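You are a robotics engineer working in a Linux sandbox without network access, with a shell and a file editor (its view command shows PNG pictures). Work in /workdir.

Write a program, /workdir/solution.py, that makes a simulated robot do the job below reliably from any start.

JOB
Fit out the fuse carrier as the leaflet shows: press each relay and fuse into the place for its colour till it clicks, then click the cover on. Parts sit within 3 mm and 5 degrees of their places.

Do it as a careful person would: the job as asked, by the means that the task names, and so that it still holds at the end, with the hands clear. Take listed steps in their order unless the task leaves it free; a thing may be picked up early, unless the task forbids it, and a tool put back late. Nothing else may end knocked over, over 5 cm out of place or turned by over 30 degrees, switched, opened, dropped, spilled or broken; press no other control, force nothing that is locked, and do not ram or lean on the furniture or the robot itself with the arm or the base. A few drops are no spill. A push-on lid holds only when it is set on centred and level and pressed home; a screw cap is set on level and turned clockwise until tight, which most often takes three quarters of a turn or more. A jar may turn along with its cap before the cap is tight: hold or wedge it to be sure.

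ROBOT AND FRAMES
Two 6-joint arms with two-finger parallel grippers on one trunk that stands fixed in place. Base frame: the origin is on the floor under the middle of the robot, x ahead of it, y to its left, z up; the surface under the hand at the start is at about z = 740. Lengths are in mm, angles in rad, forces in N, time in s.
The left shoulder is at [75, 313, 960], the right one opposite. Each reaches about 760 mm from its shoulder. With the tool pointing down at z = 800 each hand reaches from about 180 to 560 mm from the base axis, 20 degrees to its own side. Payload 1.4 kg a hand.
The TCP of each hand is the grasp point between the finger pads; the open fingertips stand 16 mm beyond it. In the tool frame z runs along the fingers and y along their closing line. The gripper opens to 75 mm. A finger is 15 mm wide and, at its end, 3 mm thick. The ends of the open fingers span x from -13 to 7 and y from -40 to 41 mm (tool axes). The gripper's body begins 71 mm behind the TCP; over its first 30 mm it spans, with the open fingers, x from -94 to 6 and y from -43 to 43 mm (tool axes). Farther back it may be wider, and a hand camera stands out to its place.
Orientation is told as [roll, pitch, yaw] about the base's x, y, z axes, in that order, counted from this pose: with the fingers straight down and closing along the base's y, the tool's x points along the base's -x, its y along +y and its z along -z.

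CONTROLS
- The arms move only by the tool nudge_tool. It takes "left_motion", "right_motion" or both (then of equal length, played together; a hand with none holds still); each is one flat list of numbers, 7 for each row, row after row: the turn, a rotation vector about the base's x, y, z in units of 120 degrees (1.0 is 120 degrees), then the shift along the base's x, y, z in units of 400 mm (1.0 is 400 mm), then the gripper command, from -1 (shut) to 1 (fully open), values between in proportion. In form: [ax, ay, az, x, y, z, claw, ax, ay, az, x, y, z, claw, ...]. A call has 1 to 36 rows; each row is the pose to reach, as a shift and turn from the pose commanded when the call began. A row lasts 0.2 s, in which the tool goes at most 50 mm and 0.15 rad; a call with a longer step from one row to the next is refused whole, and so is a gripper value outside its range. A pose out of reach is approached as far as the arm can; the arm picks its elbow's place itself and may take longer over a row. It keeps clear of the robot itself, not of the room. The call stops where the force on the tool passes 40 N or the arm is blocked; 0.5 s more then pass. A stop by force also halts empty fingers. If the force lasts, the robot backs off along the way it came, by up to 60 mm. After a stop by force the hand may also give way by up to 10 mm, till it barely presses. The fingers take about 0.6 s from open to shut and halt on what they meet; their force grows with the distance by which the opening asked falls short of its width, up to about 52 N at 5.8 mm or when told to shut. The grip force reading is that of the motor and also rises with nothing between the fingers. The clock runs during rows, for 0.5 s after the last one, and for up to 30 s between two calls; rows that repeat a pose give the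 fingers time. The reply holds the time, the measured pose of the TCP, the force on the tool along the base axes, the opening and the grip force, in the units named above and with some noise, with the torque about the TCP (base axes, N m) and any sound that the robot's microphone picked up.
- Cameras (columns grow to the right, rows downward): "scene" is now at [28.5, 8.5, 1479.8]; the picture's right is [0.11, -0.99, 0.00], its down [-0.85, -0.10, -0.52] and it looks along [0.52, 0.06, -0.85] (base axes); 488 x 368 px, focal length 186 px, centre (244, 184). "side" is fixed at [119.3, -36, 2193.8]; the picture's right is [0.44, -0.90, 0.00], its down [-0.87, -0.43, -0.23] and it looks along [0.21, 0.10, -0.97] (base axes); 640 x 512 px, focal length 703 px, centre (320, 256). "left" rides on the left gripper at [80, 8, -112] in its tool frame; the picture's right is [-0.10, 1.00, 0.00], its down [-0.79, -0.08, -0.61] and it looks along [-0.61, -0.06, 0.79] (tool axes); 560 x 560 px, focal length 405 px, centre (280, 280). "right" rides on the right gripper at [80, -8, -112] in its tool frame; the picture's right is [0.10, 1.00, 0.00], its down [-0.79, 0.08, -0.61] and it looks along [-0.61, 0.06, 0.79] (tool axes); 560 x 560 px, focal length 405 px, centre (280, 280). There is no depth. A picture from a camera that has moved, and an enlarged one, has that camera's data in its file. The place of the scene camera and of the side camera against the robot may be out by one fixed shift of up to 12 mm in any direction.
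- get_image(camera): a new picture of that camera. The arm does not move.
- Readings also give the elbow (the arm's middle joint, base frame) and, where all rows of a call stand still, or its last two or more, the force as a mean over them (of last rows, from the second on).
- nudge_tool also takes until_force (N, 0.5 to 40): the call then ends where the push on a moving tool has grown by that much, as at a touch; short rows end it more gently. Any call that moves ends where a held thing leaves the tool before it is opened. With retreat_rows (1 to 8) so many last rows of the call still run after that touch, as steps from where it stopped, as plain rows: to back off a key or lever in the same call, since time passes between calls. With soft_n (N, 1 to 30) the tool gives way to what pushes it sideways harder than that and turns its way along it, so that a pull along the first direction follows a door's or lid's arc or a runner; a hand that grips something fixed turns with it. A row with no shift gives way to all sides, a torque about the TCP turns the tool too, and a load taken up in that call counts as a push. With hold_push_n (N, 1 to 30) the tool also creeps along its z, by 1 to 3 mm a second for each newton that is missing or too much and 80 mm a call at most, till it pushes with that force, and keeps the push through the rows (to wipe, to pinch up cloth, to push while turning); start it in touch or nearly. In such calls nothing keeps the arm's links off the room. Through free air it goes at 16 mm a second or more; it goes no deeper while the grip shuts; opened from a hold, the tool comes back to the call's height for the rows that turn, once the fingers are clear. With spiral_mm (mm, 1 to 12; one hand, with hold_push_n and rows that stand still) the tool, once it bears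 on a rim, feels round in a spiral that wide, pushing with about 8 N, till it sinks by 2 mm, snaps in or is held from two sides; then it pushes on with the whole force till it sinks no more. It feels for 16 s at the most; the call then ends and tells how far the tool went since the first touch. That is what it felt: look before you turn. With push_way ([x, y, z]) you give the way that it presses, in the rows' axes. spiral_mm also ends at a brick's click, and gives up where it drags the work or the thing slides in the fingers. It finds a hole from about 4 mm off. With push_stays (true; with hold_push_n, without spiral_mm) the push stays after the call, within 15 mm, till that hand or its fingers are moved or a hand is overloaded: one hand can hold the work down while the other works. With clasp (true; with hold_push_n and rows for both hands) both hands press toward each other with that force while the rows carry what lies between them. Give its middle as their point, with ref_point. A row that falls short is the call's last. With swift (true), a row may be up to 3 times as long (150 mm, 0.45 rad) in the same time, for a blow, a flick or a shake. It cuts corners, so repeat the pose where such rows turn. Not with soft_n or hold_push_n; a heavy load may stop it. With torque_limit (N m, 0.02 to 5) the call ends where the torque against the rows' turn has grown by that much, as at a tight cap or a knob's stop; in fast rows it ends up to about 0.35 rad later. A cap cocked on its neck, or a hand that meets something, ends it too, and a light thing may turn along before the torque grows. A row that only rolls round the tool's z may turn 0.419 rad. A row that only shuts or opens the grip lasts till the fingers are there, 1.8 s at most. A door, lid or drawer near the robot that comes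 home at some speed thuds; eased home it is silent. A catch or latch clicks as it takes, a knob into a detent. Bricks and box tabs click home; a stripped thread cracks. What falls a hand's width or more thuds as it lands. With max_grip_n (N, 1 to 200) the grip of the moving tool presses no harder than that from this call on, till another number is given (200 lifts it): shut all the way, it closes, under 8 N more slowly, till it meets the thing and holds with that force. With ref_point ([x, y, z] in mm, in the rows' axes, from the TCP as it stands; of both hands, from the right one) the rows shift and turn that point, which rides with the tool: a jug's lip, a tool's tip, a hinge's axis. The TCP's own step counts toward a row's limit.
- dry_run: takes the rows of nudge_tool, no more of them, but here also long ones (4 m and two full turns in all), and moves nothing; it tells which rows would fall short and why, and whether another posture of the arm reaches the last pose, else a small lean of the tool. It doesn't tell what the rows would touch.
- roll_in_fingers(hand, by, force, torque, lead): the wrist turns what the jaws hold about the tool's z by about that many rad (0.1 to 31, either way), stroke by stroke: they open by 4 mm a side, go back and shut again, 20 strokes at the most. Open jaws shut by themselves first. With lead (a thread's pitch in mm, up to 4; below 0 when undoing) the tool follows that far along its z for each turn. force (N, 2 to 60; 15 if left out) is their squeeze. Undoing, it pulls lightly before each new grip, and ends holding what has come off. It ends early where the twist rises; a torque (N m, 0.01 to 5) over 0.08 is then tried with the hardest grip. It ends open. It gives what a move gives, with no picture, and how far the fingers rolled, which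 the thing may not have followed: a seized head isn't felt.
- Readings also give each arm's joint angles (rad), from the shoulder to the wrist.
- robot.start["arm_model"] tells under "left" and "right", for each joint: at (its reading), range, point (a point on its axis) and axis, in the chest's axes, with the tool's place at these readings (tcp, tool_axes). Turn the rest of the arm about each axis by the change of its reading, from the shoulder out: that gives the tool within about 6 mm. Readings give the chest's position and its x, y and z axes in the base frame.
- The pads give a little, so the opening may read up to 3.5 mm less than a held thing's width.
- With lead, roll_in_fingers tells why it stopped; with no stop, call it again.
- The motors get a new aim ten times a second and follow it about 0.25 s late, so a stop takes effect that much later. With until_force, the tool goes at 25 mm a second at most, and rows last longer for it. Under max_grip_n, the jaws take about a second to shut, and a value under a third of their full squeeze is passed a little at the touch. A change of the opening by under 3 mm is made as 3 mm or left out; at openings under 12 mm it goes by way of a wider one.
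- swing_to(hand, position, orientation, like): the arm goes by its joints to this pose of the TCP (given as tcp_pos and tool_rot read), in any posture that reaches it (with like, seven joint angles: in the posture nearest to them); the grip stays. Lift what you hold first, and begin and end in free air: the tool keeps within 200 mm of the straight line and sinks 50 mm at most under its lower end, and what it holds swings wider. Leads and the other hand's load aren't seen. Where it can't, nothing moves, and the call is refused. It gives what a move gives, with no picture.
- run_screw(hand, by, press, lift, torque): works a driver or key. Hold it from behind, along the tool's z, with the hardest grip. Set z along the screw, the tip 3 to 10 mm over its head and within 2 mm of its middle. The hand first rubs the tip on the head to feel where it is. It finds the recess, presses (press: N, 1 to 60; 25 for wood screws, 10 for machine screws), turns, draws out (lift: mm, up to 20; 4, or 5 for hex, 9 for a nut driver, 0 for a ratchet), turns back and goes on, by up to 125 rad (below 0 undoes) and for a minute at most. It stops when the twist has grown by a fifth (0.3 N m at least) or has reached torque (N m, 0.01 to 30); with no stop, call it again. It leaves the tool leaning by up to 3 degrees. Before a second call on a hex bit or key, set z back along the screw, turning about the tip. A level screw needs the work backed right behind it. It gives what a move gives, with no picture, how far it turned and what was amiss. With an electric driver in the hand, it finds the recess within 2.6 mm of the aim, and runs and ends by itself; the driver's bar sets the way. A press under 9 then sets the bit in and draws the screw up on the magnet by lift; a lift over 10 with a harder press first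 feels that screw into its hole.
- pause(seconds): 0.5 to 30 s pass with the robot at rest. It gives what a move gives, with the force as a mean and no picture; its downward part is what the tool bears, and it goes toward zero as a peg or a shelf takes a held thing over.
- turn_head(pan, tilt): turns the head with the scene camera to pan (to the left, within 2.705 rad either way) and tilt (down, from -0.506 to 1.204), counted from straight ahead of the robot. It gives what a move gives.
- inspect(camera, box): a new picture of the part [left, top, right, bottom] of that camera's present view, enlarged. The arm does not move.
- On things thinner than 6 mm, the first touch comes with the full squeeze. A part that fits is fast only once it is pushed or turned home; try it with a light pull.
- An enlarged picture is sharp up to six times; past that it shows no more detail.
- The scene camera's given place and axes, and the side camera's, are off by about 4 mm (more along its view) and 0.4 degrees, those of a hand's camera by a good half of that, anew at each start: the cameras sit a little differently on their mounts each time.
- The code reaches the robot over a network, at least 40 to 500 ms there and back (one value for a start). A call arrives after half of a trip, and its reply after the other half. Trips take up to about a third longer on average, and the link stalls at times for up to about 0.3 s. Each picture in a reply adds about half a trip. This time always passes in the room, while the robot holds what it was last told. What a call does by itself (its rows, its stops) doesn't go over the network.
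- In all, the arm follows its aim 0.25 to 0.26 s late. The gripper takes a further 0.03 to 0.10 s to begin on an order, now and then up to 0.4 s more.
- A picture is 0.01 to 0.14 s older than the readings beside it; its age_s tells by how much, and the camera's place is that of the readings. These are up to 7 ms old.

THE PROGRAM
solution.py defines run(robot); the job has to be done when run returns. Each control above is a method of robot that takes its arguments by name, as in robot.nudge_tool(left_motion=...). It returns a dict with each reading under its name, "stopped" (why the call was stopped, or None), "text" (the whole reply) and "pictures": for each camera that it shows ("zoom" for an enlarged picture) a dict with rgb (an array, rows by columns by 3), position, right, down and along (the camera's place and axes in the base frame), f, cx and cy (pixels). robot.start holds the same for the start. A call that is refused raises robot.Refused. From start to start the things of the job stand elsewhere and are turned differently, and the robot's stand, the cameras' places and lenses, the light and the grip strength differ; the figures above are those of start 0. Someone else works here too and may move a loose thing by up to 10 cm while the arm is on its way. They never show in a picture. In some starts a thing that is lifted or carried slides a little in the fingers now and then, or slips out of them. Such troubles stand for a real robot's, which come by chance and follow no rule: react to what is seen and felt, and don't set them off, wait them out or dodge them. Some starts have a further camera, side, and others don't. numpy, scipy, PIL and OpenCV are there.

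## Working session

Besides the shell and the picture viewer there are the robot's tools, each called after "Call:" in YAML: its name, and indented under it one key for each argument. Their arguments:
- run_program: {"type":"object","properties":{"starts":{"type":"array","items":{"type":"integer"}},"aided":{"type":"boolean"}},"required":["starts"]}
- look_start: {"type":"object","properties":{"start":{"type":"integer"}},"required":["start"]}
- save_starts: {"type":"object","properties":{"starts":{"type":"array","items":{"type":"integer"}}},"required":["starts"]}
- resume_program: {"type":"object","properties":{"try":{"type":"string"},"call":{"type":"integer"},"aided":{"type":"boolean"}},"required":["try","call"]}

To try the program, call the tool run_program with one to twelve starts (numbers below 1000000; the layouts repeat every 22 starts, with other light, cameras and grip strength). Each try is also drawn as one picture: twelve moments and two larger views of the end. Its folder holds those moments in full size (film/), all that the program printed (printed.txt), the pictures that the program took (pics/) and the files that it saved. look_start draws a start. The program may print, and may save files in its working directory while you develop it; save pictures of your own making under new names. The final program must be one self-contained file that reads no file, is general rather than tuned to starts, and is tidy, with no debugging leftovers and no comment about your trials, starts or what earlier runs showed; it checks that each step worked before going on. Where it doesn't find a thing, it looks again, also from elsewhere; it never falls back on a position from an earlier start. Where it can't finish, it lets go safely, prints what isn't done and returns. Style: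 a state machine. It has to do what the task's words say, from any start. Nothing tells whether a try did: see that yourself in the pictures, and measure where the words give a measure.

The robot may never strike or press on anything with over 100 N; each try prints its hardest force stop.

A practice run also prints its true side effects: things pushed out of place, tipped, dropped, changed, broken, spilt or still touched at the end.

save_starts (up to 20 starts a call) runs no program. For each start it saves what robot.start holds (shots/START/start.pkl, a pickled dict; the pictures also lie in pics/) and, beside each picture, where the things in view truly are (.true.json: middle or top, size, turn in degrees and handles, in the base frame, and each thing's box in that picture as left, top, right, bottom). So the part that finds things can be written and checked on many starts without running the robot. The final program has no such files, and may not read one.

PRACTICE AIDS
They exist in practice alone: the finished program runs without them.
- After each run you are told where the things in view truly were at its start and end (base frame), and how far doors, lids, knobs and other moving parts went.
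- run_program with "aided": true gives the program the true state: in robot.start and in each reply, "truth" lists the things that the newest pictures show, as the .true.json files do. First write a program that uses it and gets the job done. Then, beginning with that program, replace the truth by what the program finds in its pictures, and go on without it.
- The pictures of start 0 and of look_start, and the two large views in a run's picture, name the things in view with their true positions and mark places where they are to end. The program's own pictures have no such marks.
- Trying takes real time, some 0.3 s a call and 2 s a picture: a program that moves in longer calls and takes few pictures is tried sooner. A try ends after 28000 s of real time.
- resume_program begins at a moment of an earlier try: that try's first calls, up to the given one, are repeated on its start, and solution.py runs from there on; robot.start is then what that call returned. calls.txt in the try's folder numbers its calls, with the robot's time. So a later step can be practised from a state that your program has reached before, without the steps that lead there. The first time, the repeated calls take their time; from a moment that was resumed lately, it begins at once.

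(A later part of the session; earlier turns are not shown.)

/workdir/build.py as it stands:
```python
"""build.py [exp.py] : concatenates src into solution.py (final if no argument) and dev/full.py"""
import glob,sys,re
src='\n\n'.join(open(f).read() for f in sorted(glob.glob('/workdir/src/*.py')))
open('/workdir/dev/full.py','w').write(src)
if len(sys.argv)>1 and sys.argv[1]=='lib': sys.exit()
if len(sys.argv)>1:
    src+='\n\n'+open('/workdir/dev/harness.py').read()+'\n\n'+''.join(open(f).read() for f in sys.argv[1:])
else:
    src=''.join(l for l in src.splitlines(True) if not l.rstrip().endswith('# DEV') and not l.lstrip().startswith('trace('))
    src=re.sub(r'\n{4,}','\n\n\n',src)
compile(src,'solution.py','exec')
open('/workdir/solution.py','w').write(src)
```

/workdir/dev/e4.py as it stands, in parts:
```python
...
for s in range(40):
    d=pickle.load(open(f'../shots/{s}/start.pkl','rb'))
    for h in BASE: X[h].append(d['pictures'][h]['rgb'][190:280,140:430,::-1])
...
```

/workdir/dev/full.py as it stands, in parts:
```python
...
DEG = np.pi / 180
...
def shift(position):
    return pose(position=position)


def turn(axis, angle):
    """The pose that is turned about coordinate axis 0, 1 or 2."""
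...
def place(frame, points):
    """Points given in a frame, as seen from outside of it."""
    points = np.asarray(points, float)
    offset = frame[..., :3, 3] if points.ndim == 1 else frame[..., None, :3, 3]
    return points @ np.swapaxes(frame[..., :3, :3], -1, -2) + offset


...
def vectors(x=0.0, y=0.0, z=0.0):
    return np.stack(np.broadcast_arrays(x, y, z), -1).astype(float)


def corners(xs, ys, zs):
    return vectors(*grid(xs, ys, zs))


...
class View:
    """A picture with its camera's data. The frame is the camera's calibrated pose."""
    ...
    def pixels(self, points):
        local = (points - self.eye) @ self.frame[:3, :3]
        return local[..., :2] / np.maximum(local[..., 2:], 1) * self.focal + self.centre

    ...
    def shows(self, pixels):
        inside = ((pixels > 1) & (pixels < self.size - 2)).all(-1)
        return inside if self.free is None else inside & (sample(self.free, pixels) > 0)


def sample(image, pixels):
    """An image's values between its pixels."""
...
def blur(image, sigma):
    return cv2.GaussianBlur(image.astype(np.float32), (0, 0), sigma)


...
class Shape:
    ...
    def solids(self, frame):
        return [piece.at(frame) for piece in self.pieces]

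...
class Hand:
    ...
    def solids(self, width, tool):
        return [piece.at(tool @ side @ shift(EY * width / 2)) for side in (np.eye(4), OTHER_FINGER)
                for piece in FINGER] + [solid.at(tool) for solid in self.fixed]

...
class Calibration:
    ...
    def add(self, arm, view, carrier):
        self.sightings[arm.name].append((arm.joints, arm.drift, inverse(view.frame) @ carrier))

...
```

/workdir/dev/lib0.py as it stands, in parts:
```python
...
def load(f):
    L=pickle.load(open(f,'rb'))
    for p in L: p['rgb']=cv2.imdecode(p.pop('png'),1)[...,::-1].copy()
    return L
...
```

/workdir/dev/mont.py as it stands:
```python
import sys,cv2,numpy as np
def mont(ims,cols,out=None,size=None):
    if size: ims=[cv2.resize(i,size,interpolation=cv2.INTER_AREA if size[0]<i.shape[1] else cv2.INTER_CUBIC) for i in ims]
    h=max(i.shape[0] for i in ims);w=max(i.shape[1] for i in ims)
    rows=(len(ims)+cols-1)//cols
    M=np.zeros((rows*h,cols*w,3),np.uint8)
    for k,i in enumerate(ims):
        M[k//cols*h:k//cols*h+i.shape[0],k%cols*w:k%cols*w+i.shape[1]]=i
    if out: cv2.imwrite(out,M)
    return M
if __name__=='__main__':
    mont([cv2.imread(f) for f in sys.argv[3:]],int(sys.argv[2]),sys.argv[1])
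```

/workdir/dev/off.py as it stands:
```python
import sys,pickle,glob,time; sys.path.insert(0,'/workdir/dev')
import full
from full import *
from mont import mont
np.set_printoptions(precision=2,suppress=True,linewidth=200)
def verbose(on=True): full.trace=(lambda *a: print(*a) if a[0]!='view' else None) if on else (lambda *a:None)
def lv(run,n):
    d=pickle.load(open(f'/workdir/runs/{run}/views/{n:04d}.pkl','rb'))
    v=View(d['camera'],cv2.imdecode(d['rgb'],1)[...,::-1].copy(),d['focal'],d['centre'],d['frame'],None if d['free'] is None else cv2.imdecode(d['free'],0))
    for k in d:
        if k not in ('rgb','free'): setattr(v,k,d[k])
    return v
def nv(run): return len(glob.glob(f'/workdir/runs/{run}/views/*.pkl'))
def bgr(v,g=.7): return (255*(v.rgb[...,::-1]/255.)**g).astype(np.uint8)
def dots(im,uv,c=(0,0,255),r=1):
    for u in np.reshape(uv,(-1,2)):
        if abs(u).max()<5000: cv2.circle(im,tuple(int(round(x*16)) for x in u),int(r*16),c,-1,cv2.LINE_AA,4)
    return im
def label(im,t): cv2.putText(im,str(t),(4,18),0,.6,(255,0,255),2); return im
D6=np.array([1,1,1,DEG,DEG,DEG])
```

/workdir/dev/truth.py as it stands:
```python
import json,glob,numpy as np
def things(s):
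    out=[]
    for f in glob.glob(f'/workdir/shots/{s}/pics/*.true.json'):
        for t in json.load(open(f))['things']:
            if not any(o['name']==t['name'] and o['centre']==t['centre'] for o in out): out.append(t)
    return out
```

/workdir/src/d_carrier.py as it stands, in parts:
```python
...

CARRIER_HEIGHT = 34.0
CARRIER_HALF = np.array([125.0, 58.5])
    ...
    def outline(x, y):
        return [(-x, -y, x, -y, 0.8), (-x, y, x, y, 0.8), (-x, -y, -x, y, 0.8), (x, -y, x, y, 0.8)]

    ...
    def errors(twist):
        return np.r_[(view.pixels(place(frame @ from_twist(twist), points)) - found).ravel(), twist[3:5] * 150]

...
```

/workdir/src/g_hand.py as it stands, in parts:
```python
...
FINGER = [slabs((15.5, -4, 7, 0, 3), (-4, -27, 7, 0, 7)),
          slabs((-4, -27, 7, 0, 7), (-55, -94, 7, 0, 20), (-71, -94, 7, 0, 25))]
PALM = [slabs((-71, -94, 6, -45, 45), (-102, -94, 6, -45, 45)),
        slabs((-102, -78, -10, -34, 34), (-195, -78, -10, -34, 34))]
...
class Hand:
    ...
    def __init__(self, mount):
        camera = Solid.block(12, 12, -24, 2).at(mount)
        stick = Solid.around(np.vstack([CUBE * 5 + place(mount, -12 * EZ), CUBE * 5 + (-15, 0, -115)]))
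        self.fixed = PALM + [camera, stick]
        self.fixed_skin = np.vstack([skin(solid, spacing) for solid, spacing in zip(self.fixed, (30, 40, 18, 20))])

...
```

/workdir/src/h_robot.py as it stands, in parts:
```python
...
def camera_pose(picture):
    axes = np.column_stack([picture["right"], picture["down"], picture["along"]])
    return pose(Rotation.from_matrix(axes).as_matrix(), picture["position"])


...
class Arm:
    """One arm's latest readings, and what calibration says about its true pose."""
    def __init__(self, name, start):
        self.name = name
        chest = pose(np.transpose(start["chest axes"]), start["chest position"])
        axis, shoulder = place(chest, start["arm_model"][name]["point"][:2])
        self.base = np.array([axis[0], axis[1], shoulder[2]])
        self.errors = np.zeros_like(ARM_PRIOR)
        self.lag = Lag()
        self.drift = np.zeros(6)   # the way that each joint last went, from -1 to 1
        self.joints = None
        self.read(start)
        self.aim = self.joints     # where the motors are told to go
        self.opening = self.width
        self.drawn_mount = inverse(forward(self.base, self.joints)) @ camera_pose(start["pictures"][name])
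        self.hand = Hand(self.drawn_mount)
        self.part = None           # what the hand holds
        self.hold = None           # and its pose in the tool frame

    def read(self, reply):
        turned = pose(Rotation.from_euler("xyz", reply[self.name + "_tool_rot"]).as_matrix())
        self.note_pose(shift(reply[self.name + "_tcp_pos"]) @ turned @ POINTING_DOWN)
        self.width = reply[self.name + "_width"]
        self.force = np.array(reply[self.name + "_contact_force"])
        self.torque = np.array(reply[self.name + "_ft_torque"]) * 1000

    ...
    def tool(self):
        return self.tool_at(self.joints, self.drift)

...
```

```bash
cd /workdir && sed -i 's/CARRIER_HEIGHT = 34.0/CARRIER_HEIGHT = 40.0/' src/d_carrier.py && python3 build.py lib && python3 - <<'E'
import sys; sys.path.insert(0,'/workdir/dev')
from off import *
L=pickle.load(open('/workdir/runs/006_start0/log.pkl','rb'))+pickle.load(open('/workdir/runs/007_start0/log.pkl','rb'))
print([(i,e['cam'],e['tag']) for i,e in enumerate(L)])
st=pickle.load(open('shots/0/start.pkl','rb'))
arms=[Arm(n,st) for n in ('left','right')]
arms[0].errors[0]=np.array([-1.27,0.03,0.08,-0.73,4.07,2.38])*DEG; arms[0].errors[3,:3]=-3.71,.42,3.68
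arms[1].errors[0]=np.array([-0.03,0.09,-0.29,-0.66,0.47,0.28])*DEG; arms[1].errors[3,:3]=1.33,1.88,-2.95
ims=[]
for i,e in enumerate(L):
    if e['cam']=='side': continue
    for a in arms: a.read(e['state'])
    v=View(e['cam'],cv2.imdecode(e['png'],1)[...,::-1],e['f'],np.array([e['cx'],e['cy']])-.5,shift((0,5,0))@camera_pose(e))
    for a in arms:
        if a.name==e['cam']: v.frame=a.tool@a.mount
    im=bgr(v,.5)
    for a in arms:
        for s in a.hand.solids(a.width,a.tool)[:5 if a.name==e['cam'] else 9]:
            cv2.drawContours(im,cv2.findContours(v.outline([s]),0,1)[0],-1,(0,0,255),1)
    cv2.imwrite(f'v/g{i}.png',label(im,i))
E
```

```text
[(0, 'side', (0, 75)), (1, 'right', 75), (2, 'side', (0, 30)), (3, 'right', 30), (4, 'side', (0, 0)), (5, 'right', 0), (6, 'side', (-1.5707963267948966, 75)), (7, 'side', (-1.5707963267948966, 30)), (8, 'side', (-1.5707963267948966, 0)), (9, 'right', 75), (10, 'right', 60), (11, 'right', 45), (12, 'right', 30), (13, 'right', 20), (14, 'right', 12), (15, 'right', 0), (16, 'left', None), (17, 'right', None), (18, 'scene', None), (19, 'left', None), (20, 'right', None), (21, 'scene', None)]
```

```bash
cd /workdir && python3 dev/mont.py v/m1.png 3 v/g3.png v/g12.png v/g18.png v/g19.png v/g20.png v/g21.png
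```

```text
(no output)
```

View /workdir/v/m1.png

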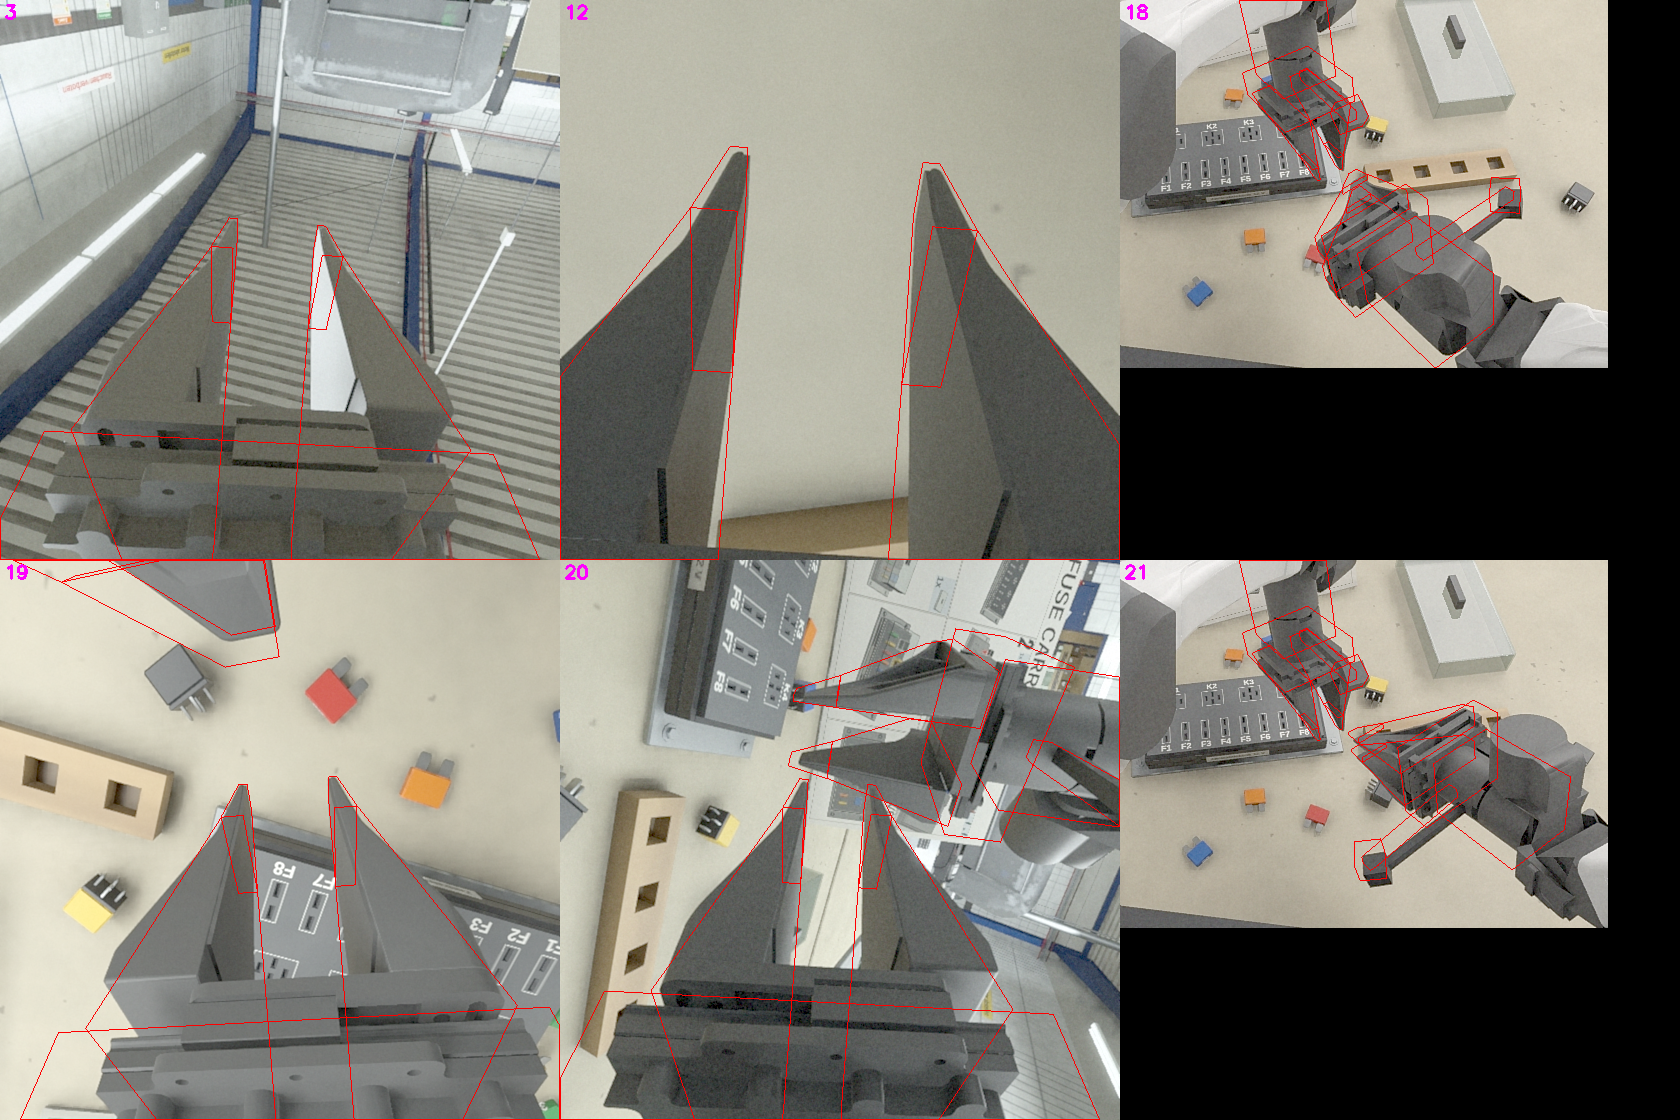

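```bash
cd /workdir && sed -i 's/(-55, -94, 7, 0, 20), (-71, -94, 7, 0, 25)/(-55, -94, 7, 0, 23), (-71, -94, 7, 0, 25)/; s/slabs((-71, -94, 6, -45, 45)/slabs((-64, -94, 6, -45, 45)/; s/Solid.block(12, 12, -24, 2)/Solid.block(14, 14, -24, 4)/' src/g_hand.py && python3 build.py lib && python3 - <<'E'
import sys; sys.path.insert(0,'/workdir/dev')
from off import *
from truth import things
P=np.full((520,1440,3),255,np.uint8); tabs={'side':[],'scene':[],'left':[]}
for s in range(40):
    st=pickle.load(open(f'shots/{s}/start.pkl','rb'))
    for cam in tabs:
        if cam not in st['pictures']: continue
        e=st['pictures'][cam]; v=View(cam,e['rgb'],e['f'],np.array([e['cx'],e['cy']])-.5,camera_pose(e))
        px=v.pixels(corners(np.arange(250,700,15),np.arange(-500,500,15),740)); px=px[v.shows(px)]
        if cam=='left': px=px[px[:,1]<200]
        if len(px)<50: continue
        c=sample(blur(v.rgb,1),px); c=c[c.sum(1)>np.percentile(c.sum(1),35)]; tab=np.median(c,0); tabs[cam].append(tab)
        if cam=='scene': continue
        im=blur(v.rgb,1)*np.float32(np.array([200,188,160])/tab); hsv=cv2.cvtColor(im/255,cv2.COLOR_RGB2HSV)
        for t in things(s):
            c=np.array(t['centre']); part='rack' not in t['name'] and 'cover' not in t['name']
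            px=v.pixels(c+corners(*[np.arange(-10,11,2.)*(1 if part else 2)]*2,0))
            if not v.shows(px).all(): continue
            h=sample(hsv,np.round(px)); k=np.argsort(h[:,1])[-15]; col=sample(im,px)[k]
            x,y=int((h[k,0]+30)%360*4),int(510-h[k,1]*500)
            cv2.circle(P,(x,y),4 if part else 6,col[::-1].tolist(),-1 if part else 1)
for hh in range(-30,330,15): cv2.putText(P,str(hh),((hh+30)*4,515),0,.4,(0,0,0)); cv2.line(P,((hh+30)*4,495),((hh+30)*4,520),(0,0,0))
for sat in range(1,10): cv2.putText(P,f'-{sat/10}',(0,514-sat*50),0,.4,(0,0,0))
cv2.imwrite('v/m1.png',P[:,:1160])
for k,t in tabs.items(): t=np.array(t); print(k,len(t),np.median(t,0),t.min(0),t.max(0),np.log(t/t[:,1:2]).std(0))
E
```

```text
side 40 [170.1  155.49 126.3 ] [127.15 117.95  90.53] [224.21 199.38 157.49] [0.04 0.   0.04]
scene 40 [170.85 157.33 128.88] [131.72 122.75  99.33] [212.02 200.28 166.87] [0.03 0.   0.05]
left 40 [170.08 156.71 128.28] [131.28 123.06 100.41] [207.44 194.43 163.71] [0.03 0.   0.04]
```

View /workdir/v/m1.png

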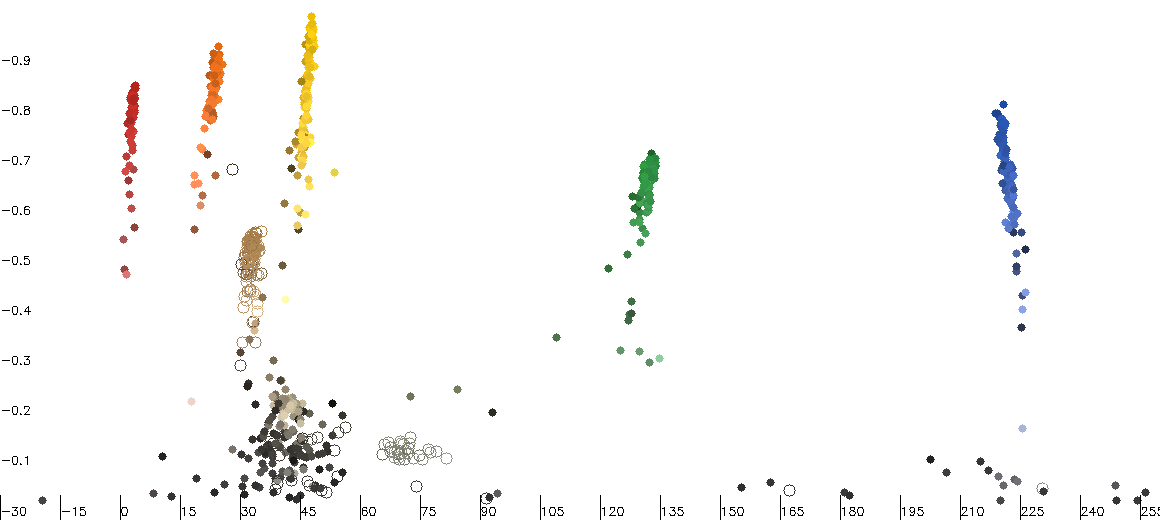

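```bash
cd /workdir && python3 - <<'E'
import sys,json; sys.path.insert(0,'/workdir/dev')
from off import *
seen=set()
for r in ('012_start0','009_start8'):
  for n in range(1,nv(r)+1):
    for t in lv(r,n).truth or []:
        if t['name'] not in seen: seen.add(t['name']); print(r,t) if 'fuse' not in t['name'] and 'relay' not in t['name'] else 0
o=[]
for n in list(range(3,13))+list(range(37,44))+list(range(23,36)):
    v=lv('012_start0',n); c=v.rgb[:200].reshape(-1,3).astype(float); k=(c[:,0]-c[:,2])/(c[:,0]+1); c=c[(k>.1)&(k<.3)]; o.append(int(np.percentile(c[:,1],60)))
print(o)
def pv(f):
    j=json.load(open(f+'.json')); return j
print(pv('runs/003_start0/pics/001_zoom'))
mont([cv2.imread('runs/003_start0/pics/001_zoom.png'),cv2.imread('runs/003_start0/pics/009_zoom.png'),bgr(lv('012_start0',23),1)],3,'v/m1.png')
E
```

```text
012_start0 {'name': 'leaflet', 'centre': [775.0, 202.0, 873.0], 'size': [420.0, 193.0, 265.0], 'yaw': -64.0, 'tilt': 0, 'foot_top_z': [740.0, 1005.0]}
[195, 184, 189, 172, 162, 153, 170, 139, 170, 175, 169, 129, 169, 158, 170, 169, 150, 164, 134, 137, 148, 138, 144, 134, 154, 135, 171, 157, 155, 154]
{'position': [119.3, -36.0, 2193.8], 'right': [0.4386, -0.8987, 0.0], 'down': [-0.8745, -0.4268, -0.2304], 'along': [0.2071, 0.1011, -0.9731], 'f': 1957.2, 'cx': 208.7, 'cy': 712.3, 'age_s': 0.048}
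```

View /workdir/v/m1.png

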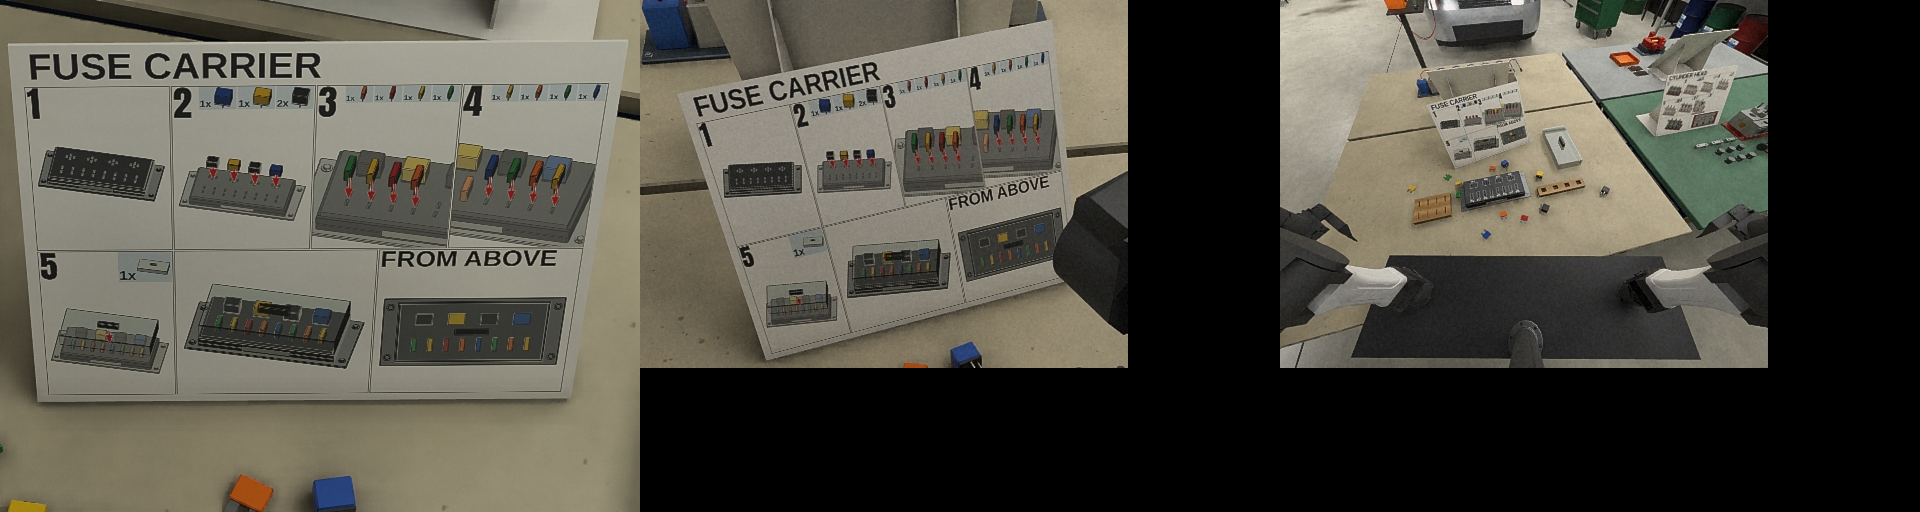

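```bash
cd /workdir && python3 - <<'E'
import sys,json; sys.path.insert(0,'/workdir/dev')
from off import *
def pv(f):
    e=json.load(open(f+'.json')); return View('side',cv2.imread(f+'.png')[...,::-1].copy(),e['f'],np.array([e['cx'],e['cy']])-.5,camera_pose(e))
a=pv('runs/003_start0/pics/001_zoom'); b=pv('runs/003_start0/pics/009_zoom')
A=np.array([(8,44),(629,40),(571,398),(39,402)]); B=np.array([(38,93),(410,20),(126,358)])
def fr(x): return shift((x[0],x[1],742))@turn(2,x[2])@turn(0,x[3])
def res(x):
    P=place(fr(x),[(-210,x[4],0),(210,x[4],0),(210,0,0),(-210,0,0)])
    return np.r_[(a.pixels(P+x[5:8])-A).ravel(),(b.pixels(P[[0,1,3]]+x[8:11])-B).ravel(),x[5:]/8]
s=least_squares(res,[700,160,-1.1,1.1,297,0,0,0,0,0,0],x_scale='jac'); x=s.x; print(x,x[2:4]/DEG,abs(s.fun).max())
X,Y=np.meshgrid(np.arange(-220,220,.25),np.arange(x[4]+5,-5,-.25))
im=sample(a.rgb,a.pixels(place(fr(x),vectors(X,Y))+x[5:8]))[...,::-1].copy()
for k in range(-200,201,20): cv2.putText(im,f'|{k}',((k+220)*4-2,len(im)-30),0,.5,(0,0,255))
for k in range(0,300,20): cv2.putText(im,f'_{k}',(1700,int((x[4]+5-k)*4)),0,.5,(0,0,255))
cv2.imwrite('v/m1.png',im[-620:])
E
```

```text
[688.69 155.04  -1.11   1.04 300.21  -1.7    1.48   7.77   1.7   -1.48   3.19] [-63.61  59.59] 1.1072969706506797
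```

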